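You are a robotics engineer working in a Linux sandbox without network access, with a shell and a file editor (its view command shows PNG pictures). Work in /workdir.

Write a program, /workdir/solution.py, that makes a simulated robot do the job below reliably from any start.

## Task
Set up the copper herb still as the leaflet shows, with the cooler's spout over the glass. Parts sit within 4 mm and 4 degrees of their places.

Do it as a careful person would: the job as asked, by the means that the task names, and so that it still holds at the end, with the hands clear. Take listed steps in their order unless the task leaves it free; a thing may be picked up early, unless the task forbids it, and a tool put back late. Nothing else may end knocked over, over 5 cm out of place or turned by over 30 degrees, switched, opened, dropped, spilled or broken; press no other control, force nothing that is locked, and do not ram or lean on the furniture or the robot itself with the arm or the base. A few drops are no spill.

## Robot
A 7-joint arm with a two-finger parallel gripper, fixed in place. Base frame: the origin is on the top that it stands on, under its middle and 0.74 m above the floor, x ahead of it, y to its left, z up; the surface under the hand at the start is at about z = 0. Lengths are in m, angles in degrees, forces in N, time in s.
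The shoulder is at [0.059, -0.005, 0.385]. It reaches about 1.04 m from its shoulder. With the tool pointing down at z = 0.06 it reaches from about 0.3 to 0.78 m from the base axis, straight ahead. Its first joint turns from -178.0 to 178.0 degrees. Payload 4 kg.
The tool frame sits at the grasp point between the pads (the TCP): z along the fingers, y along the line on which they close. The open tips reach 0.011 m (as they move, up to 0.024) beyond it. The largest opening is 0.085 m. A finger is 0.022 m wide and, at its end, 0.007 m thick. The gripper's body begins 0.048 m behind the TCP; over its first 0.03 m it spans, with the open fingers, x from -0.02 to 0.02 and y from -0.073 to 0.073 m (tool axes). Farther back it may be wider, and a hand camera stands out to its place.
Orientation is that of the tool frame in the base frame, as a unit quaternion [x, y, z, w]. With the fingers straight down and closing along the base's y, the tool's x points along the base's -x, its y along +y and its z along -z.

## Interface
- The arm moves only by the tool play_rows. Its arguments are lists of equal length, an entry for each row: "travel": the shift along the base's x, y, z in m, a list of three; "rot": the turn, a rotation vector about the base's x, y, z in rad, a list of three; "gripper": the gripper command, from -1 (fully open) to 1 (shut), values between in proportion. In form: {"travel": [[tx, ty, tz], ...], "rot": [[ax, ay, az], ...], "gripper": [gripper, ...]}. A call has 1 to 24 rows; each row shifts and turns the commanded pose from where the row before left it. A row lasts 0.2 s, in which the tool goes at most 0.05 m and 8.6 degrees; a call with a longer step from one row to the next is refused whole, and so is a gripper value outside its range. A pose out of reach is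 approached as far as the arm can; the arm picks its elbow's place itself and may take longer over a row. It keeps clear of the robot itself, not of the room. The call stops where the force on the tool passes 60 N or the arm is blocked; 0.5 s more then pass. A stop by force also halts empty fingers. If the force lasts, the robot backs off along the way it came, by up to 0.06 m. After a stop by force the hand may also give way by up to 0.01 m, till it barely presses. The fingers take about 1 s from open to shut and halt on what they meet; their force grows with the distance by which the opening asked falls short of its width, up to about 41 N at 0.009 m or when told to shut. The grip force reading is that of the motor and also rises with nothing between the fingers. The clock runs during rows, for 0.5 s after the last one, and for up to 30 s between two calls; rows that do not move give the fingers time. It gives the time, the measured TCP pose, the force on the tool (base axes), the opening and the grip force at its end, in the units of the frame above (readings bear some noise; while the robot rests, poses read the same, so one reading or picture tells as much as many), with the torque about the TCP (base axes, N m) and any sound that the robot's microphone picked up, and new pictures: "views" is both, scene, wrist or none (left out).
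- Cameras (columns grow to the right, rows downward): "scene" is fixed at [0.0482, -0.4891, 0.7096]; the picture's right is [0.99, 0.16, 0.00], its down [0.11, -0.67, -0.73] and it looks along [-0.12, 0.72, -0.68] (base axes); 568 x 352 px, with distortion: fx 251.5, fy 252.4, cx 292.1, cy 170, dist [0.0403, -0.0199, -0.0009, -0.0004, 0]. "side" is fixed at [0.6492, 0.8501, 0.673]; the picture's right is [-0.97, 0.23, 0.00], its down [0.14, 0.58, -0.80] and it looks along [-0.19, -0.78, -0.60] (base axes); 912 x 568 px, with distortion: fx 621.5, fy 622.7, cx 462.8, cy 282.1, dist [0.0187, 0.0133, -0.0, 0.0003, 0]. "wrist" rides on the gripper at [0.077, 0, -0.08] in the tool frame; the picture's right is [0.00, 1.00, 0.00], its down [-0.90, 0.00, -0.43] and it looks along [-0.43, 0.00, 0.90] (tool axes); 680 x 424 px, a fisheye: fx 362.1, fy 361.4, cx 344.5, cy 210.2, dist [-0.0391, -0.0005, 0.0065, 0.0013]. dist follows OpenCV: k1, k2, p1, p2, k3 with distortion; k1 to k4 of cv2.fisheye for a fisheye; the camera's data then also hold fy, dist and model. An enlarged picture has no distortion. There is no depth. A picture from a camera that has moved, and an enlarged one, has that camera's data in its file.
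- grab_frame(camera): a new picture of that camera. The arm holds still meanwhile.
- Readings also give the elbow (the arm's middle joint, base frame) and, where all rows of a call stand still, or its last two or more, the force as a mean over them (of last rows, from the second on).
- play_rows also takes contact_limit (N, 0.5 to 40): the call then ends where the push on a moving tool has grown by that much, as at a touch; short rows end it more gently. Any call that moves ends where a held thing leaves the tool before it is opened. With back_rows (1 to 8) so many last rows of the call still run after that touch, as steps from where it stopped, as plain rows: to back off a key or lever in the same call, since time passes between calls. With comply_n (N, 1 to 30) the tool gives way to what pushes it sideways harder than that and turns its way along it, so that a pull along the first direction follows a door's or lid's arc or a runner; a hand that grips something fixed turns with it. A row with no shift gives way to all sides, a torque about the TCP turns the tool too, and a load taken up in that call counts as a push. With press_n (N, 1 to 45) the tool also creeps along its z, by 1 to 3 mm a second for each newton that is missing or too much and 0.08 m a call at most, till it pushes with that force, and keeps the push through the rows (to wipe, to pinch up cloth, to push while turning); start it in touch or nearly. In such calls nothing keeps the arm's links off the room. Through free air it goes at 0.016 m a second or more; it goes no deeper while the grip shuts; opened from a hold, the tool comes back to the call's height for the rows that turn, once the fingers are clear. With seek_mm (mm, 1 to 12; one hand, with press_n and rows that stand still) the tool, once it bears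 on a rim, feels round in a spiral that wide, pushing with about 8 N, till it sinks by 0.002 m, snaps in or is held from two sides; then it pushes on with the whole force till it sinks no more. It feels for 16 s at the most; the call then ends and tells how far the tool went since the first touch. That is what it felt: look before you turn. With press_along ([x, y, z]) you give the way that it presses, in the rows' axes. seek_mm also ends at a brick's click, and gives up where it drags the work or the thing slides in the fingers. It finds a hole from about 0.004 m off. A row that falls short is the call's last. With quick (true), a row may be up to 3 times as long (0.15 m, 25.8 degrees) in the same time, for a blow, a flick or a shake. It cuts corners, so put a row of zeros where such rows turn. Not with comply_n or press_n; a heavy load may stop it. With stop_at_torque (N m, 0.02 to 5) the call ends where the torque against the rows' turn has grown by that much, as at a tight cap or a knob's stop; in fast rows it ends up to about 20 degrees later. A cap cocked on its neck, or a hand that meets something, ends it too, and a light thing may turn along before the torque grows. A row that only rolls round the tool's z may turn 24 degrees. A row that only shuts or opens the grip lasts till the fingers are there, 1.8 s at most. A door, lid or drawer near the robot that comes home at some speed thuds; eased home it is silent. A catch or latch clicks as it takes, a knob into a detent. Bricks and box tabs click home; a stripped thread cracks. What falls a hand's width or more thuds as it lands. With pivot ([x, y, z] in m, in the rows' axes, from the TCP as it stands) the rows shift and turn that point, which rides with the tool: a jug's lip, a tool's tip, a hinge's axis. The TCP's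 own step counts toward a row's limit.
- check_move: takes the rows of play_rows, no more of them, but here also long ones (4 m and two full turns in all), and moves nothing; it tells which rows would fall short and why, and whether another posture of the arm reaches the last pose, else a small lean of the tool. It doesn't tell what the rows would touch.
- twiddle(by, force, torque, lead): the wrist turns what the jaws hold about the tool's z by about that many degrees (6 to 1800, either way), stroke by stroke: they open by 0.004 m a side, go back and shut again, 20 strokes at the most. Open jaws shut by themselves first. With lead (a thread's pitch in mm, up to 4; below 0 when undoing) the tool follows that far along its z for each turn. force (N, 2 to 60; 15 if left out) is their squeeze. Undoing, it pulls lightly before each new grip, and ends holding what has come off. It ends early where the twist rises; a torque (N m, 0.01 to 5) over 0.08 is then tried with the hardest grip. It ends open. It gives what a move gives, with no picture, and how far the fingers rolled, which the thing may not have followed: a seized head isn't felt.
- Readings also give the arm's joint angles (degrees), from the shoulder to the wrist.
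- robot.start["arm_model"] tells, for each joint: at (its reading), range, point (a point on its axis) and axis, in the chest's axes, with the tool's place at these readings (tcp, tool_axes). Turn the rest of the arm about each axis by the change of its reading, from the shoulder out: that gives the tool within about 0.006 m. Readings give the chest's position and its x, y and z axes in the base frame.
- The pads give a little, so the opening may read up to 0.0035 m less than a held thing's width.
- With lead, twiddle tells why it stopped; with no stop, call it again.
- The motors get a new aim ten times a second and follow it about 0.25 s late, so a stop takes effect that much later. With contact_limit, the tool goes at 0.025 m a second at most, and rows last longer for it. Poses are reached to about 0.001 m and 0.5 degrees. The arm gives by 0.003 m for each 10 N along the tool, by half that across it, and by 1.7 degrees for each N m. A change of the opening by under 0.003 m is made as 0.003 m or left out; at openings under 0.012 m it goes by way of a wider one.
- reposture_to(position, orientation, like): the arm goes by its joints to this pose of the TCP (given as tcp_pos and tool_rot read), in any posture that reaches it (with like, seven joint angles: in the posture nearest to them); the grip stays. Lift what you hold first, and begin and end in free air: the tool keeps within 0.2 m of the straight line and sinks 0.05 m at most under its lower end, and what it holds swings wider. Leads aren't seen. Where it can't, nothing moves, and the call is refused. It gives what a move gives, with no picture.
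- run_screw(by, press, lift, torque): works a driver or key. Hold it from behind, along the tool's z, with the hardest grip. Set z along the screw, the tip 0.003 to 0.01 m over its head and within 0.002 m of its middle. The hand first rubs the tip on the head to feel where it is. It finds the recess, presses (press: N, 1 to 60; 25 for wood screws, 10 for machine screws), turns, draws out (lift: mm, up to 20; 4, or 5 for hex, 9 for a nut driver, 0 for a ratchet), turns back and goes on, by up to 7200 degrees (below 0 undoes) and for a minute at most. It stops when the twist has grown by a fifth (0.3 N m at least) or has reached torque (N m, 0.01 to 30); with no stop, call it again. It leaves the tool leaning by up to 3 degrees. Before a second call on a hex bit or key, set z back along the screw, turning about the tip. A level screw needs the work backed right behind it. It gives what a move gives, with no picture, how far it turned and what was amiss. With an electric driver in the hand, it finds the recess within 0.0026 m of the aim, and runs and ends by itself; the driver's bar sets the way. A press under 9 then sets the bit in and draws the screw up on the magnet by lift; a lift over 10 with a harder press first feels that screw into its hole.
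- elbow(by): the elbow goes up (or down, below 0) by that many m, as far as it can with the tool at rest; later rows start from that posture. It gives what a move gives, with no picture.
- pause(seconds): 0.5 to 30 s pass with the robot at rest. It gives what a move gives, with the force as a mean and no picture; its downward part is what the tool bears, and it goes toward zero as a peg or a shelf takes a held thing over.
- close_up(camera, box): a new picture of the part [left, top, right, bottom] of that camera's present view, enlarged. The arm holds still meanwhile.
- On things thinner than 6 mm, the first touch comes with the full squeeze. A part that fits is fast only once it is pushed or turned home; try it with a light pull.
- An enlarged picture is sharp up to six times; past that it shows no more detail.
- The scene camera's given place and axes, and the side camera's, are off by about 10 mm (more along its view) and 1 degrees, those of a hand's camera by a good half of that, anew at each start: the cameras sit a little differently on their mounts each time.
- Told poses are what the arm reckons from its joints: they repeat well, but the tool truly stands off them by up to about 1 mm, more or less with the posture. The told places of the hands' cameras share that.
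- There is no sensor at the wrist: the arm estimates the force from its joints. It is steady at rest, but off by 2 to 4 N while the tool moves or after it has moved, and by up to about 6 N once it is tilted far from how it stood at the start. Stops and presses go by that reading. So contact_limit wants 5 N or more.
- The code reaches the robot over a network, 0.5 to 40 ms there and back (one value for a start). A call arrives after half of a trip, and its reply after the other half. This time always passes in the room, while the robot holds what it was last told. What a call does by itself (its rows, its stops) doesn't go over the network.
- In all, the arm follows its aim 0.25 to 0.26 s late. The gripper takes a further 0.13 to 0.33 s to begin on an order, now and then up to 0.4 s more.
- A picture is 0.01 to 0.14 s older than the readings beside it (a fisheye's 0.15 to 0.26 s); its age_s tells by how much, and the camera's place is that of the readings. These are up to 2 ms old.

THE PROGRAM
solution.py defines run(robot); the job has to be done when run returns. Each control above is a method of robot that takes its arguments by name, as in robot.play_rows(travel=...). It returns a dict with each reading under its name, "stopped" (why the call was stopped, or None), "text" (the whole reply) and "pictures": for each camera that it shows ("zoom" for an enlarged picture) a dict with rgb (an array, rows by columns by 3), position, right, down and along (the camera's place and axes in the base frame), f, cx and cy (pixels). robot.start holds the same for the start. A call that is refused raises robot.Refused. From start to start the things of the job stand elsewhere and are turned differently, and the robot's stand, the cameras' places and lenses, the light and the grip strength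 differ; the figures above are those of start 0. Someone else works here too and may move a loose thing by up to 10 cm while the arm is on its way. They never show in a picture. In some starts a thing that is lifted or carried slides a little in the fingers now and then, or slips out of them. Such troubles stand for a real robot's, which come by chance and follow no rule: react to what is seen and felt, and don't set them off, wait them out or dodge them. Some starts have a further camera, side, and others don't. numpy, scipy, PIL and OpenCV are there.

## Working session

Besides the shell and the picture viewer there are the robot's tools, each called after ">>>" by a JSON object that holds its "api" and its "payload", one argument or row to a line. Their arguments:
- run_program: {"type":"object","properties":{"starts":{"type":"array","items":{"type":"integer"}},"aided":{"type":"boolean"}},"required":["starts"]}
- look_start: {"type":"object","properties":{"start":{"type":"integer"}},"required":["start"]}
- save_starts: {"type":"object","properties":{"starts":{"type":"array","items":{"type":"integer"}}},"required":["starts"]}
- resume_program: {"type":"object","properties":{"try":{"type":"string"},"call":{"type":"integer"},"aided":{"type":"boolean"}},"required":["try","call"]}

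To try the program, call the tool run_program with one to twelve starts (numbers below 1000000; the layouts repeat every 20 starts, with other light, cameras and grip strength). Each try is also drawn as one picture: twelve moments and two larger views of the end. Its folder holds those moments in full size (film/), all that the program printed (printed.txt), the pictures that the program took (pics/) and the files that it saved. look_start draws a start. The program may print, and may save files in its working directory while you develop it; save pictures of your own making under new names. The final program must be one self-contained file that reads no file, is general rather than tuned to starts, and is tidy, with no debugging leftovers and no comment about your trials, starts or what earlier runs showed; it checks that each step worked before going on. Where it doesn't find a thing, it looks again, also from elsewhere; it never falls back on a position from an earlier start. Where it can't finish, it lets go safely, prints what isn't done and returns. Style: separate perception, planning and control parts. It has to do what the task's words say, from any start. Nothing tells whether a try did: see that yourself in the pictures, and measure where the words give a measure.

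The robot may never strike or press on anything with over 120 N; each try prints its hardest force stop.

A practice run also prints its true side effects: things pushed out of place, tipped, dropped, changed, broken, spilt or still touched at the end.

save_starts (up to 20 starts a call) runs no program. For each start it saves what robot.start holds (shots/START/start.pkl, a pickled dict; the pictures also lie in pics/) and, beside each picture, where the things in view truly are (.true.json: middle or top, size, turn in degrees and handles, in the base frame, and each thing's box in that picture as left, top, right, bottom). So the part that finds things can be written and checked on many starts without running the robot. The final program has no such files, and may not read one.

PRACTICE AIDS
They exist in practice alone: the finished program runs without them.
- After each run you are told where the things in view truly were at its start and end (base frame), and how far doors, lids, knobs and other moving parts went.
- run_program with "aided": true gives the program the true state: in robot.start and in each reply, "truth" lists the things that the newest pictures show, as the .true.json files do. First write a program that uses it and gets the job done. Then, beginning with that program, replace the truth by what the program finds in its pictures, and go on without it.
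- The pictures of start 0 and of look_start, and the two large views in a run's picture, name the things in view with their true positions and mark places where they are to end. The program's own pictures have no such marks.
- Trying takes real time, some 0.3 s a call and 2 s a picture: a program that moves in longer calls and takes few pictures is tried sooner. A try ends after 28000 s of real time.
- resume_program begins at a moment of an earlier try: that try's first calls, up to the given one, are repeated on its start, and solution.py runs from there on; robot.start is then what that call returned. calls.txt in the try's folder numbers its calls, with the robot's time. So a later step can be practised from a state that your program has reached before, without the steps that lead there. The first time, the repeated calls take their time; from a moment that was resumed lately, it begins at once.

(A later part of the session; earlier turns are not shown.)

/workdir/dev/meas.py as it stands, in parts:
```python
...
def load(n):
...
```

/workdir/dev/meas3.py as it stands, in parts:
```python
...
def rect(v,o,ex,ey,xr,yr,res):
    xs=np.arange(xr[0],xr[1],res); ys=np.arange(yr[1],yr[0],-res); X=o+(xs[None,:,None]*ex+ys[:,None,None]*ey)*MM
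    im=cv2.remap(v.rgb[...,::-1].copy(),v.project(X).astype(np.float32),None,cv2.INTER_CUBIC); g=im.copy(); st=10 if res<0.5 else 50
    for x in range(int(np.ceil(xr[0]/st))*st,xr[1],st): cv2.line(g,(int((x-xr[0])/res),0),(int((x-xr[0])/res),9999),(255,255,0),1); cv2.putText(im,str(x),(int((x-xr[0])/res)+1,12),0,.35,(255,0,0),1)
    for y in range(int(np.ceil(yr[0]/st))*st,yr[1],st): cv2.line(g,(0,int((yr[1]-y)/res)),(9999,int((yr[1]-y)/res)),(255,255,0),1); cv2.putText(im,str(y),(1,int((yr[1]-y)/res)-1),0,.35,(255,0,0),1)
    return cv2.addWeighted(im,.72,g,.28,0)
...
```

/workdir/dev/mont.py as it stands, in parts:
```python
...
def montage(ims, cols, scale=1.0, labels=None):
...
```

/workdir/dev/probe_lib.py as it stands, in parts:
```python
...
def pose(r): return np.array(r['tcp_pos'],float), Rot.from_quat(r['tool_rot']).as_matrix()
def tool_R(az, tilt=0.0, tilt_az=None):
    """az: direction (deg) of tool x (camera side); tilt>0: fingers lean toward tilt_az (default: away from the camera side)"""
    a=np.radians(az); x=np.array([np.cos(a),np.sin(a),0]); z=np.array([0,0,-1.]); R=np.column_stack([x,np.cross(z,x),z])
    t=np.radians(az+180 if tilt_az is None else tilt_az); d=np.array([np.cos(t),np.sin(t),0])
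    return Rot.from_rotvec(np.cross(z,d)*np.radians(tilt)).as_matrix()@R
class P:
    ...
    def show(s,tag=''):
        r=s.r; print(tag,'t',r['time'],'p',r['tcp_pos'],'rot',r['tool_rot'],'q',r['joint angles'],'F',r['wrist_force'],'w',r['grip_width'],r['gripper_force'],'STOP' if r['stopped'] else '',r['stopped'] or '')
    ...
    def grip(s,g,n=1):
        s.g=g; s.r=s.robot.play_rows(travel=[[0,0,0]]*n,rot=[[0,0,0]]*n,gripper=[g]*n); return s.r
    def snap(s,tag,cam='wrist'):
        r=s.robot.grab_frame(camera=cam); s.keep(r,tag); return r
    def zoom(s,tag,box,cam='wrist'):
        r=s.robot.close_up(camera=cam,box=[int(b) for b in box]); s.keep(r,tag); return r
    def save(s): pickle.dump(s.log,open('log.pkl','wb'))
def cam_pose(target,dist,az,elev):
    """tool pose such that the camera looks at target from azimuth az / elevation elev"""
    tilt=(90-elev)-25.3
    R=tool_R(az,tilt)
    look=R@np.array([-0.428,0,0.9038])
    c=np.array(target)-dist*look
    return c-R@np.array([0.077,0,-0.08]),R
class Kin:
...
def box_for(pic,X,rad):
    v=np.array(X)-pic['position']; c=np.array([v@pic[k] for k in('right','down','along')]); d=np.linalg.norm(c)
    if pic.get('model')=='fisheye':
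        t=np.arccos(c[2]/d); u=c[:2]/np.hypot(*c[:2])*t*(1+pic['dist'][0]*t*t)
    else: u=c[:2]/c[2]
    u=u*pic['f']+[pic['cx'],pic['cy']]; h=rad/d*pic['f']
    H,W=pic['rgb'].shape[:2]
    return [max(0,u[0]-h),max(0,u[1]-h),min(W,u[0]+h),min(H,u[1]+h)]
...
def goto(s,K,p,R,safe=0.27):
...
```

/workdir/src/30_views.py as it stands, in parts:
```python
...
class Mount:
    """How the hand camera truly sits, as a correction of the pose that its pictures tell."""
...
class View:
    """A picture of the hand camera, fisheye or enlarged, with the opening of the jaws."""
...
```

View /workdir/start0/pics/000_side.png

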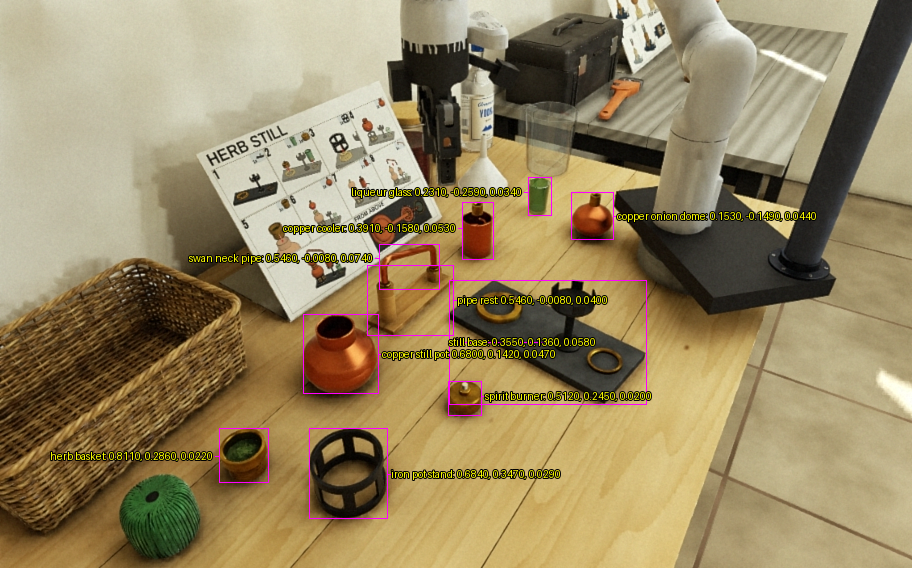

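```bash
cd /workdir && cat shots/0/pics/*side.true.json | head -c 3500; echo; ls shots/0/pics v runs runs/*/ | head -120; cat dev/meas3.py dev/t_sim.py dev/mont.py tools_dump.py
```

```text
{"time_s": 0.0, "things": [{"name": "still base", "centre": [0.355, 0.136, 0.058], "size": [0.3, 0.124, 0.116], "yaw": 127.0, "tilt": 0, "foot_top_z": [0.0, 0.116], "box": [449, 280, 646, 404]}, {"name": "spirit burner", "centre": [0.512, 0.245, 0.02], "size": [0.048, 0.048, 0.04], "yaw": -6.0, "tilt": 0, "foot_top_z": [0.0, 0.04], "box": [448, 381, 481, 415]}, {"name": "iron pot stand", "centre": [0.684, 0.347, 0.029], "size": [0.089, 0.089, 0.058], "yaw": -154.0, "tilt": 0, "foot_top_z": [0.0, 0.058], "box": [309, 428, 387, 518]}, {"name": "copper still pot", "centre": [0.68, 0.142, 0.047], "size": [0.11, 0.11, 0.094], "yaw": -151.0, "tilt": 0, "foot_top_z": [0.0, 0.094], "box": [303, 314, 378, 393]}, {"name": "herb basket", "centre": [0.811, 0.286, 0.022], "size": [0.056, 0.056, 0.043], "yaw": -132.0, "tilt": 0, "foot_top_z": [0.0, 0.043], "box": [219, 428, 268, 482]}, {"name": "copper onion dome", "centre": [0.153, -0.149, 0.044], "size": [0.082, 0.082, 0.088], "yaw": 145.0, "tilt": 0, "foot_top_z": [0.0, 0.088], "box": [571, 192, 613, 239]}, {"name": "liqueur glass", "centre": [0.231, -0.259, 0.034], "size": [0.048, 0.048, 0.068], "yaw": 147.0, "tilt": 0, "foot_top_z": [0.0, 0.068], "box": [528, 177, 551, 215]}, {"name": "copper cooler", "centre": [0.391, -0.158, 0.053], "size": [0.099, 0.058, 0.105], "yaw": -104.0, "tilt": 0, "foot_top_z": [0.0, 0.105], "box": [462, 202, 493, 259]}, {"name": "swan neck pipe", "centre": [0.546, -0.008, 0.074], "size": [0.153, 0.018, 0.112], "yaw": -136.0, "tilt": 0, "foot_top_z": [0.018, 0.13], "box": [379, 244, 439, 289]}, {"name": "pipe rest",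 "centre": [0.546, -0.008, 0.04], "size": [0.18, 0.056, 0.079], "yaw": -136.0, "tilt": 0, "foot_top_z": [0.0, 0.079], "box": [367, 265, 453, 335]}]}
runs:
002_start0
003_start0
004_start16
004_start3
005_start0
005_start3

runs/002_start0/:
calls.txt
film
film.png
pics
printed.txt
solution.py

runs/003_start0/:
calls.txt
film
film.png
log.pkl
pics
printed.txt
solution.py

runs/004_start16/:
calls.txt
film
film.png
pics
printed.txt
solution.py

runs/004_start3/:
calls.txt
film
film.png
pics
printed.txt
solution.py

runs/005_start0/:
cal.npy
calls.txt
film
film.png
fit.pkl
log.pkl
pics
printed.txt
solution.py

runs/005_start3/:
cal.npy
calls.txt
film
film.png
fit.pkl
log.pkl
pics
printed.txt
solution.py

shots/0/pics:
000_scene.json
000_scene.png
000_scene.true.json
000_side.json
000_side.png
000_side.true.json
000_wrist.json
000_wrist.png
000_wrist.true.json

v:
a.jpg
g0_basket.jpg
g0_bigring.jpg
g0_burner.jpg
g0_cooler.jpg
g0_cradle.jpg
g0_glass.jpg
g0_pipe.jpg
g0_pot.jpg
g0_smallring.jpg
g0_stand.jpg
g3_basket.jpg
g3_bigring.jpg
g3_burner.jpg
g3_cooler.jpg
g3_cradle.jpg
g3_dome.jpg
g3_glass.jpg
g3_pipe.jpg
g3_pot.jpg
g3_smallring.jpg
g3_stand.jpg
m0_basket.jpg
m0_bigring.jpg
m0_burner.jpg
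m0_cooler.jpg
m0_cradle.jpg
m0_glass.jpg
m0_pot.jpg
m0_smallring.jpg
m0_stand.jpg
m3_basket.jpg
m3_bigring.jpg
m3_burner.jpg
m3_cooler.jpg
m3_cradle.jpg
m3_dome.jpg
m3_glass.jpg
m3_pot.jpg
m3_smallring.jpg
m3_stand.jpg
scene_0.jpg
scene_18.jpg
scene_9.jpg
side_0.jpg
exec(open('dev/meas.py').read().split("if __name__")[0])
def rect(v,o,ex,ey,xr,yr,res):
    xs=np.arange(xr[0],xr[1],res); ys=np.arange(yr[1],yr[0],-res); X=o+(xs[None,:,None]*ex+ys[:,None,None]*ey)*MM
    im=cv2.remap(v.rgb[...,::-1].copy(),v.project(X).astype(np.float32),None,cv2.INTER_CUBIC); g=im.copy(); st=10 if res<0.5 else 50
    for x in range(int(np.ceil(xr[0]/st))*st,xr[1],st): cv2.line(g,(int((x-xr[0])/res),0),(int((x-xr[0])/res),9999),(255,255,0),1); cv2.putText(im,str(x),(int((x-xr[0])/res)+1,12),0,.35,(255,0,0),1)
    for y in range(int(np.ceil(yr[0]/st))*st,yr[1],st): cv2.line(g,(0,int((yr[1]-y)/res)),(9999,int((yr[1]-y)/res)),(255,255,0),1); cv2.putText(im,str(y),(1,int((yr[1]-y)/res)-1),0,.35,(255,0,0),1)
    return cv2.addWeighted(im,.72,g,.28,0)
if __name__=='__main__':
  ims=[]
  for n,off in ((3,(-.6,.9,0)),(0,(1.3,.4,0))):
    L,m,P=load(n); m.fix,PP=pickle.load(open(f'runs/005_start{n}/fit.pkl','rb')); p=shifted(P['pipe'],np.array(off)*MM)
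    V=[e['v'] for e in L if e['cam']=='zoom' and e['tag'].endswith('pipe')]
    v=max(V,key=lambda v:abs(unit(v.eye-p[:3,3])@p[:3,1])); print(unit(v.eye-p[:3,3])@p[:3,:3])
    ims.append(rect(v,p[:3,3],p[:3,0],EZ,(-95,95),(0,140),0.2))
  cv2.imwrite('v/a.jpg',montage(ims,2),[1,92])
import pickle, numpy as np, re, sys
exec(open('dev/probe_lib.py').read())
np.set_printoptions(precision=1,suppress=True,linewidth=200)
class Fake:
    def __init__(s,st,W): s.start=st; s.K=Kin(st); s.q=np.radians(st['joint angles']); s.W=W
    def play_rows(s,travel,rot,gripper):
        p,R,_,_=s.K.fk(s.q)
        for t,w in zip(travel,rot):
            for k in range(2):
                p=p+np.array(t)/2; R=Rot.from_rotvec(np.array(w)/2).as_matrix()@R
                for i in range(3):
                    pp,RR,pts,axs=s.K.fk(s.q); e=np.r_[p-pp,Rot.from_matrix(R@RR.T).as_rotvec()]
                    J=np.vstack([np.cross(axs,pp-pts).T,axs.T]); s.q=s.q+s.W*(J.T@np.linalg.solve(J*s.W@J.T+1e-6*np.eye(6),e))
        return {'tcp_pos':p,'tool_rot':Rot.from_matrix(R).as_quat(),'joint angles':np.degrees(s.q),'stopped':None}
for n,B in((3,[0.429,-0.228]),(16,[0.567,0.154])):
    st=pickle.load(open(f'shots/{n}/start.pkl','rb'))
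    Q=[eval(re.search(r'q (\[[^]]*\])',l).group(1)) for l in open(f'runs/004_start{n}/printed.txt') if l.startswith('cal')]
    f=Fake(st,np.ones(7)); s=P(f); b=np.degrees(np.arctan2(B[1],B[0]-0.06))
    def at(r,bb,z): return np.array([0.06+r*np.cos(np.radians(bb)),r*np.sin(np.radians(bb)),z])
    for q,(r,db,z,rho,tilt) in zip(Q,((0.45,0,0.32,-90,0),(0.45,0,0.32,0,0),(0.45,0,0.32,90,0),(0.55,0,0.30,0,-35),(0.35,0,0.3,0,15),(0.45,20,0.3,-90,15),(0.45,-20,0.3,90,15),(0.45,-10,0.3,-90,-30),(0.45,10,0.3,90,-30))):
        polar_move(s,at(r,b+db,z),b+db+rho,tilt); print(np.array(q),np.degrees(f.q)-q); f.q=np.radians(q)
import sys, cv2, numpy as np, os
def montage(ims, cols, scale=1.0, labels=None):
    h=max(i.shape[0] for i in ims); w=max(i.shape[1] for i in ims); out=[]
    for k,i in enumerate(ims):
        c=np.zeros((h,w,3),np.uint8); c[:i.shape[0],:i.shape[1]]=i
        if labels: cv2.putText(c,str(labels[k]),(5,22),0,0.7,(255,0,255),2)
        out.append(c)
    while len(out)%cols: out.append(np.zeros_like(out[0]))
    m=np.vstack([np.hstack(out[i:i+cols]) for i in range(0,len(out),cols)])
    return m if scale==1 else cv2.resize(m,None,fx=scale,fy=scale,interpolation=cv2.INTER_AREA)
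if __name__=='__main__':
    out,cols,scale=sys.argv[1],int(sys.argv[2]),float(sys.argv[3]); fs=sys.argv[4:]
    cv2.imwrite(out,montage([cv2.imread(f) for f in fs],cols,scale,[os.path.basename(f)[:-4] for f in fs]),[1,92])
import pickle, json, numpy as np
for s in range(20):
    st=pickle.load(open(f'shots/{s}/start.pkl','rb'))
    if s==0:
        for k,v in st.items():
            if k=='pictures':
                for c,p in v.items(): print(c,{a:(b if a!='rgb' else b.shape) for a,b in p.items()})
            else: print(k,':',v)
    th={}
    for c in st['pictures']:
        for t in json.load(open(f'shots/{s}/pics/000_{c}.true.json'))['things']: th[t['name']]=t
    print('---',s,st['tcp_pos'],st['tool_rot'],{c:(p['rgb'].shape,np.round(p['position'],2).tolist()) for c,p in st['pictures'].items()})
    for n,t in sorted(th.items()): print('   ',n,t['centre'],t['size'],t['yaw'],t['tilt'],t['foot_top_z'], 'r=%.2f'%np.hypot(*t['centre'][:2]))
```

```bash
cd /workdir && cat dev/meas2.py && python3 -c "
import pickle
s=pickle.load(open('shots/0/start.pkl','rb'))
print({k:v for k,v in s.items() if k not in('pictures','text')})
print(s['text'][:1500])
for c,p in s['pictures'].items(): print(c,{k:v for k,v in p.items() if k!='rgb'})
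"
```

```text
exec(open('dev/meas.py').read().split("if __name__")[0])
runs={};B={}
for n in (3,0):
    L,m,P=load(n); V={}
    for e in L:
        if e['cam']=='zoom': V.setdefault(e['tag'].split()[-1],[]).append(e['v'])
    for k in V:
        if k in SH: P[k],s=fitxy(SH[k],P[k],V[k])
    runs[n]=(L,m,P,V)
for it in range(14):
    idx={};prior=[];cur=[]
    def par(key,pr,c=None):
        if key not in idx: idx[key]=len(prior); prior.extend(pr); cur.extend([0]*len(pr) if c is None else c)
        return idx[key]
    O=[];rows=[]
    for n,(L,m,P,V) in runs.items():
        for k,vs in V.items():
            if k not in SH: continue
            for v in vs:
                if not hasattr(v,'d'): v.d=np.zeros(6); v.t0=v.told.copy()
                o=Outline(v,SH[k],P[k],3*MM,spacing=1.5*MM); o.k=k; O.append(o); mr=o.mount_rates()
                r=[(par(('m',n),[3*MM]*3+[.5*DEG]*3),mr),(par(('v',id(v)),[.25*MM]*3+[.05*DEG]*3,v.d),mr),(par(('p',n,k),[3*MM]*2),o.shift_rates([(EX,Z,Z),(EY,Z,Z)]))]
                r.append((par(('b',n),[1*MM,.1*DEG,.1*DEG,.1*DEG]),o.shift_rates([(-EZ,Z,Z)]+[(Z,-a,v.eye) for a in np.eye(3)])))
                X=apply(inverse(P[k]),o.points); rz=np.c_[np.hypot(X[:,0],X[:,1]),X[:,2]]; rad=unit(X*[1,1,0])@P[k][:3,:3].T
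                gr=(o.gain*rad).sum(1); gz=o.gain[:,2]; best=np.full(len(X),9.); who=np.zeros((len(X),3))
                for si,s in enumerate(SH[k]):
                    for j,(a,b) in enumerate(zip(s.profile,np.roll(s.profile,-1,0))):
                        t=np.clip((rz-a)@(b-a)/max(((b-a)**2).sum(),1e-12),0,1); d=np.linalg.norm(rz-a-t[:,None]*(b-a),axis=1); u=d<best-1e-7
                        best[u]=d[u]; who[u]=np.c_[np.full(len(X),si),np.full(len(X),j),t][u]
                for si,s in enumerate(SH[k]):
                    nv=len(s.profile); M=np.zeros((len(X),nv*2))
                    for i in np.flatnonzero(who[:,0]==si):
                        j=int(who[i,1]); t=who[i,2]
                        for jj,w in((j,1-t),((j+1)%nv,t)): M[i,2*jj]+=w*gr[i]; M[i,2*jj+1]+=w*gz[i]
                    top=max(x.profile[:,1].max() for x in SH[k]); pr=[]
                    for rr,zz in s.profile: pr+=[1e-6 if rr==0 else .5*MM,1e-6 if zz==0 or (abs(zz-top)<1e-5 and k in('stand','pot','basket','dome','cooler','glass')) else .5*MM]
                    if it<6: pr=[min(p,0.01*MM) for p in pr]
                    r.append((par(('s',k,si),pr),M))
                rows.append(r)
    rates=[]
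    for o,r in zip(O,rows):
        A=np.zeros((len(o.points),len(prior)),np.float32)
        for i,M in r: A[:,i:i+M.shape[1]]+=M
        rates.append(A)
    A=np.vstack(rates).astype(float); step=np.zeros(len(prior)); prior=np.array(prior); cur=np.array(cur)
    noise=np.concatenate([np.hypot(.5,.15*MM*o.scale) for o in O]); sl=([.8,.6,.6,.5,.4,.3,.25]+[.2]*9)[it]*MM
    for sh in (1.5,1,1):
        off,mer=(np.concatenate(c) for c in zip(*[o.nearest_edges(r@step,sl*sh) for o,r in zip(O,rates)]))
        W=A*(mer/noise**2)[:,None]; step=np.linalg.solve(W.T@A+np.diag(1/prior**2),W.T@off-cur/prior**2)
    print(it,mer.mean())
    for n,(L,m,P,V) in runs.items():
        i=idx[('m',n)]; m.adjust(step[i:i+6]); print(n,m.fix[:3,3]/MM,rotvec_of(m.fix[:3,:3])/DEG)
        i=idx[('b',n)]; B[n]=B.get(n,0)+step[i:i+4]; print('bias',B[n]/[MM,DEG,DEG,DEG])
        for k,vs in V.items():
            if k not in SH: continue
            i=idx[('p',n,k)]; P[k]=shifted(P[k],np.r_[step[i:i+2],0])
            for v in vs: i=idx[('v',id(v))]; v.d+=step[i:i+6]; v.told=shifted(turned(v.t0,B[n][1:],v.t0[:3,3]),B[n][0]*EZ)@pose_of(v.d[:3],turn(v.d[3:]))
    for k in SH:
        for si,s in enumerate(SH[k]):
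            i=idx[('s',k,si)]; SH[k][si]=Lathe((s.profile+step[i:i+s.profile.size].reshape(-1,2))/MM*(np.abs(s.profile)>0),creases=s.creases,clear=s.clear)
for k in SH:
    for s in SH[k]: print(k,[(round(float(a),1),round(float(b),1)) for a,b in s.profile/MM])
for n,(L,m,P,V) in runs.items():
    _,_,P0=load(n); print(n,{k:(P[k]-P0[k])[:2,3]/MM for k in V if k in SH})
    print({k:(inverse(P['bigring'])@P[k])[:2,3]/MM for k in ('cradle','smallring')}, np.std([v.d for vs in V.values() for v in vs if hasattr(v,'d')],0)/([MM]*3+[DEG]*3))
    for k in V:
        if k in SH: cv2.imwrite(f'v/m{n}_{k}.jpg',montage([draw(v,SH[k],P[k]) for v in V[k]],3),[1,93])
    pickle.dump((m.fix,P),open(f'runs/005_start{n}/fit.pkl','wb'))

for n,(L,m,P,V) in runs.items():
    d=[]
    for e in L:
        if e['cam']=='wrist':
            t=View(dict(e['pic'],rgb=e['rgb']),m,0).tool; d.append(np.r_[(t[:3,3]-e['tcp'])/MM,rotvec_of(t[:3,:3]@Rotation.from_quat(e['rot']).as_matrix().T)/DEG])
    print(n,'cam-tool',np.mean(d,0),np.std(d,0))
{'stopped': None, 'time': 0.0, 'tcp_pos': [0.5226, 0.1497, 0.3407], 'tool_rot': [0.0, 1.0, 0.0, 0.0], 'wrist_force': [0.0, 0.0, 0.0], 'moment': [0.02, 0.0, -0.01], 'grip_width': 0.0851, 'gripper_force': 0.1, 'joint angles': [-10.4, 35.4, -48.8, 82.1, 26.9, 74.6, 139.8], 'elbow': [0.294, -0.051, 0.731], 'chest position': [0.0001, -0.0001, 0.3849], 'chest axes': [[1.0, -0.0002, 0.0], [0.0002, 1.0, 0.0], [0.0, 0.0, 1.0]], 'arm_model': {'at': [-10.45, 35.37, -48.83, 82.09, 26.86, 74.63, 139.77], 'range': [[-175.0, 175.0], [-126.0, 126.0], [-175.0, 175.0], [2.0, 145.0], [-175.0, 175.0], [-117.0, 117.0], [-175.0, 175.0]], 'point': [[0.06, 0.0, -0.1283], [0.059, -0.0053, 0.0], [0.1776, -0.0336, 0.1716], [0.2943, -0.0509, 0.3459], [0.4447, 0.0837, 0.2934], [0.5226, 0.1497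, 0.2653], [0.5225, 0.1498, 0.0978]], 'axis': [[0.0, 0.0, 1.0], [0.1814, 0.9834, 0.0], [-0.5693, 0.105, -0.8154], [-0.4842, 0.7587, 0.4358], [-0.7364, -0.6223, 0.2653], [-0.6454, 0.7638, 0.0001], [0.0003, 0.0001, 1.0]], 'slides': [False, False, False, False, False, False, False], 'tcp': [0.5224, 0.1498, -0.0442], 'tool_axes': [[-1.0, 0.0005, 0.0003], [0.0005, 1.0, -0.0001], [-0.0003, -0.0001, -1.0]]}}
time: 0.0
tcp_pos: [0.5226, 0.1497, 0.3407]
tool_rot: [0.0, 1.0, 0.0, 0.0]
wrist_force: [0.0, 0.0, 0.0]
moment: [0.02, 0.0, -0.01]
grip_width: 0.0851
gripper_force: 0.1
joint angles: [-10.4, 35.4, -48.8, 82.1, 26.9, 74.6, 139.8]
elbow: [0.294, -0.051, 0.731]
chest position: [0.0001, -0.0001, 0.3849]
chest axes: [[1.0, -0.0002, 0.0], [0.0002, 1.0, 0.0], [0.0, 0.0, 1.0]]
scene {'position': array([ 0.0482, -0.4891,  0.7096]), 'right': array([0.987 , 0.1607, 0.    ]), 'down': array([ 0.1091, -0.6701, -0.7342]), 'along': array([-0.1179,  0.7246, -0.679 ]), 'f': 251.5, 'cx': 292.1, 'cy': 170.0, 'fy': 252.4, 'dist': array([ 0.0403, -0.0199, -0.0009, -0.0004,  0.    ]), 'model': 'radial', 'age_s': 0.052}
wrist {'position': array([0.4466, 0.1501, 0.4206]), 'right': array([1.1e-03, 1.0e+00, 3.0e-04]), 'down': array([ 0.9038, -0.0011,  0.428 ]), 'along': array([ 4.280e-01, -2.000e-04, -9.038e-01]), 'f': 362.1, 'cx': 344.5, 'cy': 210.2, 'fy': 361.4, 'dist': array([-0.0391, -0.0005,  0.0065,  0.0013]), 'model': 'fisheye', 'age_s': 0.202}
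side {'position': array([0.6492, 0.8501, 0.673 ]), 'right': array([-0.9728,  0.2318,  0.    ]), 'down': array([ 0.1392,  0.5842, -0.7996]), 'along': array([-0.1853, -0.7778, -0.6006]), 'f': 621.5, 'cx': 462.8, 'cy': 282.1, 'fy': 622.7, 'dist': array([ 0.0187,  0.0133, -0.    ,  0.0003,  0.    ]), 'model': 'radial', 'age_s': 0.07}
```

```bash
cd /workdir && cat dev/meas.py && python3 - <<'E'
import json,numpy as np,pickle
names=['still base','spirit burner','liqueur glass','iron pot stand','copper still pot','herb basket','copper onion dome','copper cooler','swan neck pipe']
print(' '.join('%-15s'%n.split()[-1] for n in names))
for s in range(20):
    th={}
    for c in ('scene','side','wrist'):
        for t in json.load(open(f'shots/{s}/pics/000_{c}.true.json'))['things']: th[t['name']]=t
    row=[]
    for n in names:
        if n in th:
            c=th[n]['centre']; r=np.hypot(c[0]-.06,c[1]); b=np.degrees(np.arctan2(c[1],c[0]-.06))
            y=(th[n]['yaw']-b+180)%360-180
            row.append('%.2f %4.0f'%(r,b)+(' y%4.0f'%y if n in(names[0],names[7],names[8]) else ''))
        else: row.append('-')
    print('%2d'%s,' | '.join('%-9s'%r for r in row))
E
```

```text
import pickle,sys
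for f in ('src/10_geometry.py','dev/shapes0.py','src/30_views.py'): exec(open(f).read())
sys.path.insert(0,'dev'); from mont import montage
np.set_printoptions(precision=2,suppress=True,linewidth=200)
def load(n):
    L=pickle.load(open(f'runs/005_start{n}/log.pkl','rb')); m=Mount(); x=np.load(f'runs/005_start{n}/cal.npy'); m.adjust(np.r_[x[3:6],x[:3]])
    T={}
    for e in L:
        for t in e['truth'] or []: T[t['name'].split()[-1]]=t
        if e['cam'] in('wrist','zoom'): e['v']=View(dict(e['pic'],rgb=e['rgb']),m,e['w'])
    P={}
    for k,t in T.items(): P[k]=upright(*t['centre'][:2],0,t['yaw']*DEG)
    P['cooler']=P['cooler']@upright(-0.0205,0)
    for k,x in (('bigring',-.088),('cradle',.047),('smallring',.112)): P[k]=P['base']@upright(x,0)
    return L,m,P
Z=np.zeros(3)
def fitxy(sol,pose,views,reach=4*MM):
    for it,(reach,st) in enumerate(((reach,0.4*MM),(1*MM,0.2*MM))):
        O=[o for o in (Outline(v,sol,pose,reach*1.5) for v in views) if len(o.points)]
        rates=[o.shift_rates([(EX,Z,Z),(EY,Z,Z)]) for o in O]
        g=np.arange(-reach,reach+1e-9,st); G=np.array(list(itertools.product(g,g)))
        s=sum(o.votes(r@G.T,st*1.5) for o,r in zip(O,rates)); d=G[s.argmax()]
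        d,merit,_=solve_edges(O,rates,[1,1],0.3*MM,d); pose=shifted(pose,np.r_[d,0])
    return pose,merit.mean()
def draw(v,sol,pose,up=1):
    o=Outline(v,sol,pose,MM,spacing=1.5*MM); im=cv2.resize(v.rgb[...,::-1],None,fx=up,fy=up,interpolation=cv2.INTER_CUBIC).copy()
    for p in o.pixels: cv2.circle(im,tuple(np.round(((p+.5)*up-.5)*16).astype(int)),14,(255,255,0),-1,cv2.LINE_AA,4)
    return im
def heat(views,pose,rmax,z0,z1,res=0.2):
    rs=np.arange(2,rmax,res)*MM; zs=np.arange(z1,z0,-res)*MM; H=np.zeros((len(zs),len(rs))); an=np.arange(60)*2*np.pi/60
    out=np.c_[np.cos(an),np.sin(an),0*an]; tg=np.cross(EZ,out)
    for v in views:
        t=v.tones(); gx=cv2.Sobel(t,-1,1,0)/8; gy=cv2.Sobel(t,-1,0,1)/8
        for i,z in enumerate(zs):
            X=apply(pose,rs[:,None,None]*out+z*EZ); u=v.project(X); d=unit(v.project(X+1e-5*tg@pose[:3,:3].T)-u); u=u.astype(np.float32)
            a=cv2.remap(gx,u,None,1); b=cv2.remap(gy,u,None,1)
            g=np.linalg.norm(a*d[...,1:]-b*d[...,:1],axis=2)-2*np.linalg.norm(a*d[...,:1]+b*d[...,1:],axis=2); g=np.maximum(g,0); H[i]+=(g/(g+0.04)).mean(1)/len(views)
    return rs/MM,zs/MM,H
if __name__=='__main__':
    for n in (3,0):
        L,m,P=load(n)
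        for k,sol in SH.items():
            V=[e['v'] for e in L if e['cam']=='zoom' and e['tag'].split()[-1]==k]
            if not V: continue
            p,s=fitxy(sol,P[k],V)
            rs,zs,H=heat(V,p,sol[0].profile[:,0].max()/MM+3,-3,max(x.profile[:,1].max() for x in sol)/MM+5)
            pk=np.argwhere((H==ndimage.maximum_filter(H,(11,5)))&(H>0.13)); pk=sorted(pk,key=lambda q:-H[tuple(q)])[:12]
            print(n,k,(inverse(P[k])@p)[:2,3]/MM,round(s,2),' '.join('(%.1f,%.1f):%.2f'%(rs[j],zs[i],H[i,j]) for i,j in pk))
            cv2.imwrite(f'v/m{n}_{k}.jpg',montage([draw(v,sol,p) for v in V],3),[1,93])
base            burner          glass           stand           pot             basket          dome            cooler          pipe           
 0 0.32   25 y 102 | 0.51   28 | 0.31  -57 | 0.71   29 | 0.64   13 | 0.80   21 | 0.18  -58 | 0.37  -26 y -78 | 0.49   -1 y-135
 1 0.24    0 y  60 | 0.51   16 | 0.30  -88 | 0.61   26 | 0.48   -2 | 0.58    7 | 0.19  -93 | 0.36  -56 y  46 | 0.38  -31 y-134
 2 0.47  -78 y  77 | 0.15  -18 | 0.72  -69 | 0.25  -66 | 0.35  -25 | 0.33    3 | 0.71  -82 | 0.59  -81 y-107 | 0.53  -46 y -43
 3 0.43  -32 y  67 | 0.37   -1 | 0.59  -28 | 0.26   14 | 0.48    9 | 0.37   33 | 0.80  -30 | 0.73  -18 y -74 | 0.59  -10 y -50
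 4 0.44   24 y  15 | 0.64   19 | 0.31   -4 | 0.85   30 | 0.70   11 | 0.72   28 | 0.27  -30 | 0.44  -20 y-170 | 0.52    1 y-151
 5 0.54   25 y -24 | 0.39   59 | 0.68    9 | 0.28   34 | 0.51   50 | 0.29   82 | 0.90   23 | 0.77   26 y  73 | 0.64   32 y -36
 6 0.34   72 y  52 | 0.71   66 | 0.50   42 | 0.57   83 | 0.64   57 | 0.63   71 | 0.17  -25 | 0.31   19 y -44 | 0.42   46 y-136
 7 0.31  -30 y  99 | 0.40   64 | 0.57  -11 | 0.24   63 | 0.40   29 | 0.36   47 | 0.67  -24 | 0.54  -35 y -46 | 0.46   -1 y -61
 8 0.39  -17 y 146 | 0.29   15 | 0.69  -31 | 0.26   34 | 0.43   20 | 0.36   37 | 0.60  -27 | 0.66   -8 y-149 | 0.49   -4 y -51
 9 0.31   26 y 124 | 0.45   37 | 0.34  -49 | 0.72   18 | 0.57   14 | 0.68   31 | 0.14  -16 | 0.31  -26 y 159 | 0.44   -4 y-119
10 0.50   20 y  -6 | 0.41   85 | 0.71   12 | 0.36   60 | 0.50   52 | 0.29   36 | 0.86   14 | 0.84   30 y-143 | 0.66   40 y -57
11 0.37   25 y 117 | 0.49   30 | 0.32  -17 | 0.68   33 | 0.62    9 | 0.73   17 | 0.39  -29 | 0.24  -46 y  23 | 0.50   -6 y -99
12 0.57   19 y  78 | 0.42   32 | 0.70   18 | 0.38   66 | 0.50   53 | 0.31   42 | 0.85   14 | 0.79   35 y 177 | 0.63   41 y -43
13 0.38  -23 y  74 | 0.13   -8 | 0.54  -21 | 0.26   61 | 0.34   22 | 0.36   53 | 0.68  -32 | 0.63  -13 y-112 | 0.48    6 y -50
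14 0.48  -34 y  46 | 0.34    0 | 0.73  -27 | 0.27  -22 | 0.47    9 | 0.25   34 | 0.88  -26 | 0.77  -17 y  40 | 0.61   -6 y -21
15 0.31  -26 y -70 | 0.22   22 | 0.53    8 | 0.24   52 | 0.41   26 | 0.36   49 | 0.74  -20 | 0.60  -17 y 110 | 0.48   -3 y -30
16 0.53   17 y  80 | 0.35   28 | 0.73   20 | 0.30   66 | 0.47   56 | 0.43   72 | 0.83   15 | 0.77   35 y  60 | 0.62   40 y -27
17 0.46   19 y  55 | 0.40   48 | 0.68   14 | 0.26   62 | 0.46   63 | 0.34   83 | 0.74   25 | 0.71   39 y 136 | 0.58   47 y -52
18 0.41  -20 y   0 | 0.15  -27 | 0.61  -30 | 0.28   13 | 0.43   19 | 0.38   57 | 0.76  -24 | 0.66   -9 y 151 | 0.51    2 y -39
19 0.49  -26 y-154 | 0.88  -15 | 0.34  -49 | 0.70  -11 | 0.70  -30 | 0.76  -19 | 0.32  -71 | 0.22  -19 y 136 | 0.53  -41 y-149
```

```bash
cd /workdir && python3 dev/mont.py v/a.jpg 3 0.62 shots/{1,2,4,5,7,8}/pics/000_side.png
```

```text
(no output)
```

View /workdir/v/a.jpg

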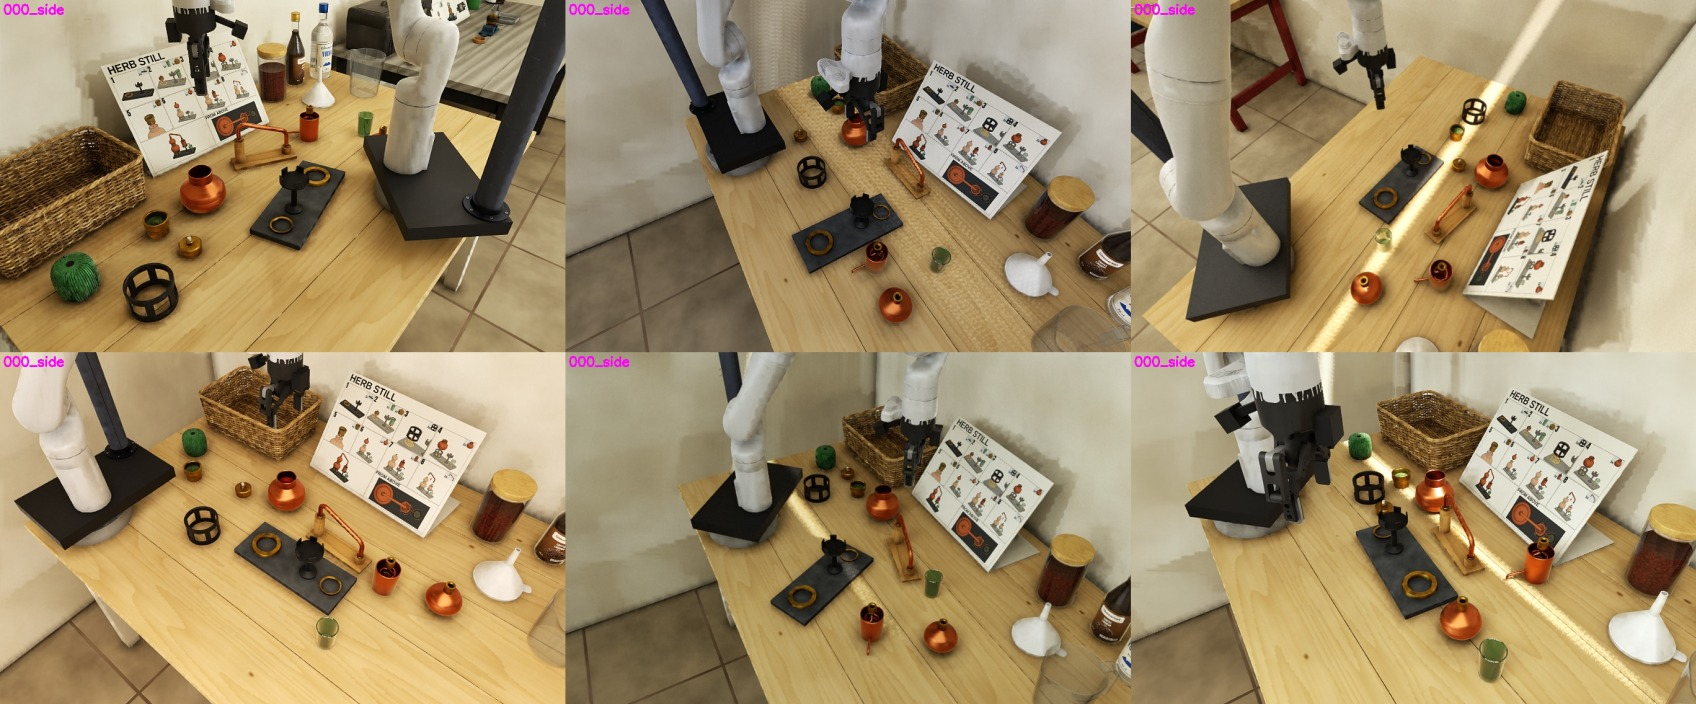

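```bash
cd /workdir && cat dev/probe_lib.py > solution.py && cat >> solution.py <<'E'
def run(robot):
    s=P(robot); st=robot.start; K=Kin(st); pic=st['pictures']['side']
    c=pic['position']+0.55*pic['along']+0.08*pic['down']
    z=pic['down']
    for k,x in enumerate((pic['right'],pic['along'],-pic['right'])):
        x=np.array(x); R=np.column_stack([x,np.cross(z,x),z]); R=Rot.from_matrix(R).as_matrix()
        s.r=robot.reposture_to(position=c.tolist(),orientation=Rot.from_matrix(R).as_quat().tolist())
        s.show('h%d'%k)
        for g in ((-1,-0.4,0.2,1) if k==1 else (-1,1)):
            s.grip(g); s.grip(g,2)
            s.zoom('hand%d %g'%(k,g),box_for(pic,c-0.1*z,0.17),'side')
            if k==1: s.zoom('tips%d %g'%(k,g),box_for(pic,c-0.03*z,0.08),'side'); s.zoom('pads %g'%g,[200,220,490,424]); 
        s.grip(-1)
    for tgt,az,el,d in (((0.1,-0.08,0.09),-30,60,0.35),((0.12,0.1,0.09),10,55,0.38),((0.1,0.25,0.1),40,50,0.38),((0.05,0.25,0.3),20,30,0.45),((0.05,-0.1,0.1),-70,50,0.4)):
        p,R=cam_pose(tgt,d,az,el)
        if goto(s,K,p,R,0.25): s.snap('plate')
        else: print('no',p)
    for x,y,tilt in ((0.19,-0.02,20),(0.19,-0.02,30),(0.19,-0.02,40),(0.17,0.0,30),(0.16,0.27,30)):
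        p0,R0=pose(s.r); az=np.degrees(np.arctan2(y,x-0.06)); R=tool_R(az,tilt)
        if not goto(s,K,[x+0.12*np.cos(np.radians(az)),y+0.12*np.sin(np.radians(az)),0.25],R,0.25): continue
        p0,R0=pose(s.r); r=robot.check_move(travel=[(np.array([x,y,0.03])-p0).tolist()],rot=[[0,0,0]],gripper=[-1]); print(x,y,tilt,r['text'])
    s.save()
E
```

```text
(no output)
```

>>> {"api": "run_program", "payload": {
  "starts": [0],
  "aided": true
}}

```text
start 0: the program ran to its end; ended at 65 s after 55 calls; force stops 0; side effects: none; picture: runs/006_start0/film.png
truly, at the start (base frame, m): still base middle [0.355, 0.136, 0.058], turned 127.0 degrees; spirit burner middle [0.512, 0.245, 0.02], turned -6.0 degrees; iron pot stand middle [0.684, 0.347, 0.029], turned -154.0 degrees; copper still pot middle [0.68, 0.142, 0.047], turned -151.0 degrees; herb basket middle [0.811, 0.286, 0.022], turned -132.0 degrees; copper onion dome middle [0.153, -0.149, 0.044], turned 145.0 degrees; liqueur glass middle [0.231, -0.259, 0.034], turned 147.0 degrees; copper cooler middle [0.391, -0.158, 0.053], turned -104.0 degrees; swan neck pipe middle [0.546, -0.008, 0.074], turned -136.0 degrees; pipe rest middle [0.546, -0.008, 0.04], turned -136.0 degrees
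truly, at the end (base frame, m): still base middle [0.355, 0.136, 0.058], turned 127.0 degrees; spirit burner middle [0.512, 0.245, 0.02], turned -6.0 degrees; iron pot stand middle [0.684, 0.347, 0.029], turned -154.0 degrees; copper still pot middle [0.68, 0.142, 0.047], turned -151.0 degrees; herb basket middle [0.811, 0.286, 0.022], turned -132.0 degrees; copper onion dome middle [0.153, -0.149, 0.044], turned 145.0 degrees; liqueur glass middle [0.231, -0.259, 0.034], turned 147.0 degrees; copper cooler middle [0.391, -0.158, 0.053], turned -104.0 degrees; swan neck pipe middle [0.546, -0.008, 0.074], turned -136.0 degrees
h0 t 3.0 p [0.5581, 0.4697, 0.278] rot [0.112, 0.942, 0.314, 0.035] q [10.4, 48.5, -41.0, 81.4, 9.6, 29.6, 126.6] F [1.2, -0.8, 1.6] w 0.0851 0.0  
h1 t 21.5 p [0.5579, 0.4689, 0.2785] rot [-0.59, 0.743, 0.197, 0.247] q [41.4, 41.7, 16.0, 82.9, -57.8, 43.4, -95.6] F [0.2, 0.6, 1.2] w 0.0851 0.0  
h2 t 36.0 p [0.5587, 0.4691, 0.279] rot [0.942, -0.109, 0.038, -0.315] q [15.3, 45.4, -30.6, 81.7, -7.1, 29.3, -40.4] F [0.5, 0.1, 2.1] w 0.0851 0.0  
refused it found no way there; nothing moved
no [ 0.17960482 -0.12595986  0.31957019]
  dq [-4.  0. -4. -0.  0.  0. -0.] [ 27.   1.  -1. 121.  -3.  67. -17.] 45.3
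  dq [-1.  0. -1. -0.  0. -0. -0.] [ 60.  24.  -3.  92.  -5.  78. -21.] 47.5
no [0.31408103 0.34611764 0.50279397]
  dq [ 4. -0.  5. -0. -0.  0.  1.] [-78.   8.  -0. 111.   2.  75.   7.] 54.2
  dq [-1.  0. -1. -0.  0. -0. -0.] [ -9.  21.  -1. 118.   0.  61.  -0.] 57.9
0.19 -0.02 20 every row is in reach
  dq [-1.  0. -1. -0.  0.  0. -1.] [ -9.  28.  -0. 111.   0.  71.  -0.] 59.1
0.19 -0.02 30 every row is in reach
  dq [-1. -0. -1.  0.  0. -0. -0.] [ -9.  36.  -0. 104.   0.  80.  -0.] 60.3
0.19 -0.02 40 every row is in reach
  dq [-0.  0. -0. -0.  0.  0.  0.] [ -1.  26.  -0. 115.   0.  69.  -0.] 61.6
0.17 0.0 30 every row is in reach
  dq [-0.  0. -1. -0.  1.  0. -1.] [70. 45.  0. 77. -0. 88.  0.] 65.4
0.16 0.27 30 every row is in reach
```

```bash
cd /workdir && cat > dev/meas4.py <<'E'
exec(open('dev/meas3.py').read().split("if __name__")[0])
L=pickle.load(open('runs/006_start0/log.pkl','rb')); m=Mount(); ims=[]
for e in L:
    if e['tag'].startswith('hand') and e['tag'].endswith('-1') or e['tag']=='hand1 1':
        v=View(dict(e['pic'],rgb=e['rgb']),m,0); R=Rotation.from_quat(e['rot']).as_matrix(); p=np.array(e['tcp'])
        ax=R[:,1] if e['tag'][4]=='1' else R[:,0]
        ims.append(rect(v,p,ax,-R[:,2],(-150,150),(-40,270),0.55)); print(e['tag'],e['w'])
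cv2.imwrite('v/a.jpg',montage(ims,2),[1,92])
ims=[]
for e in L:
    if e['tag'].startswith('tips'):
        v=View(dict(e['pic'],rgb=e['rgb']),m,0); R=Rotation.from_quat(e['rot']).as_matrix(); p=np.array(e['tcp'])
        ims.append(rect(v,p,R[:,1],-R[:,2],(-85,85),(-40,100),0.25)); print(e['tag'],e['w'])
cv2.imwrite('v/b.jpg',montage(ims,2),[1,92])
E
python3 dev/meas4.py
```

```text
Traceback (most recent call last):
  File "/workdir/dev/meas4.py", line 1, in <module>
    exec(open('dev/meas3.py').read().split("if __name__")[0])
    ~~~~^^^^^^^^^^^^^^^^^^^^^^^^^^^^^^^^^^^^^^^^^^^^^^^^^^^^^
  File "<string>", line 1
    exec(open('dev/meas.py').read().split("
                                          ^
SyntaxError: unterminated string literal (detected at line 1)
```

View /workdir/v/a.jpg

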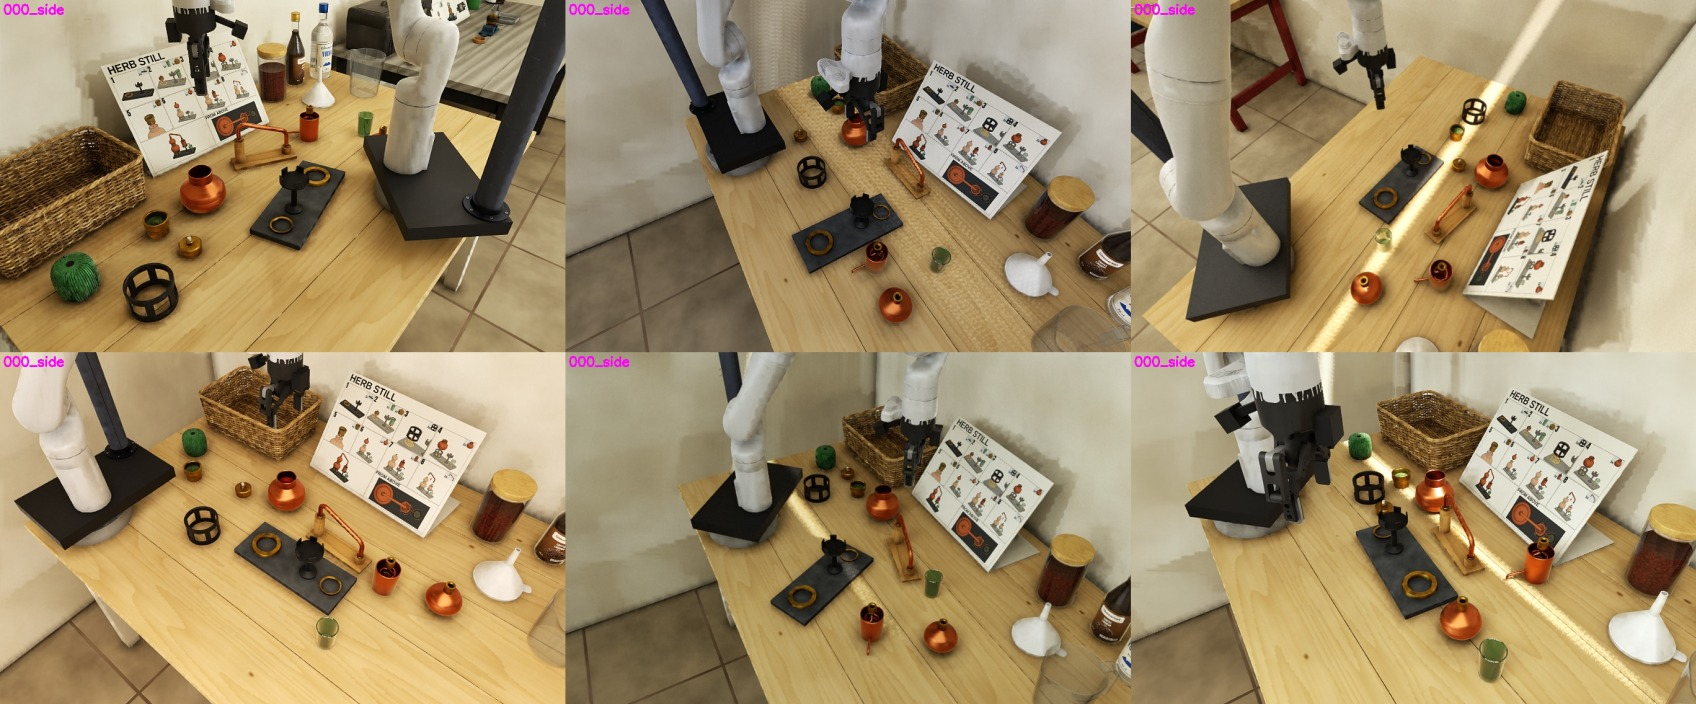

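View /workdir/v/b.jpg

```text
The path /workdir/v/b.jpg does not exist. Please provide a valid path.
```

```bash
cd /workdir && sed -i '1s/.*/exec(open("dev\/meas3.py").read().rsplit("if __name__",1)[0])/' dev/meas4.py && python3 dev/meas4.py
```

```text
hand0 -1 0.0851
hand1 -1 0.0851
hand1 1 0.0
hand2 -1 0.0851
tips1 -1 0.0851
tips1 -0.4 0.0591
tips1 0.2 0.0343
tips1 1 0.0
```

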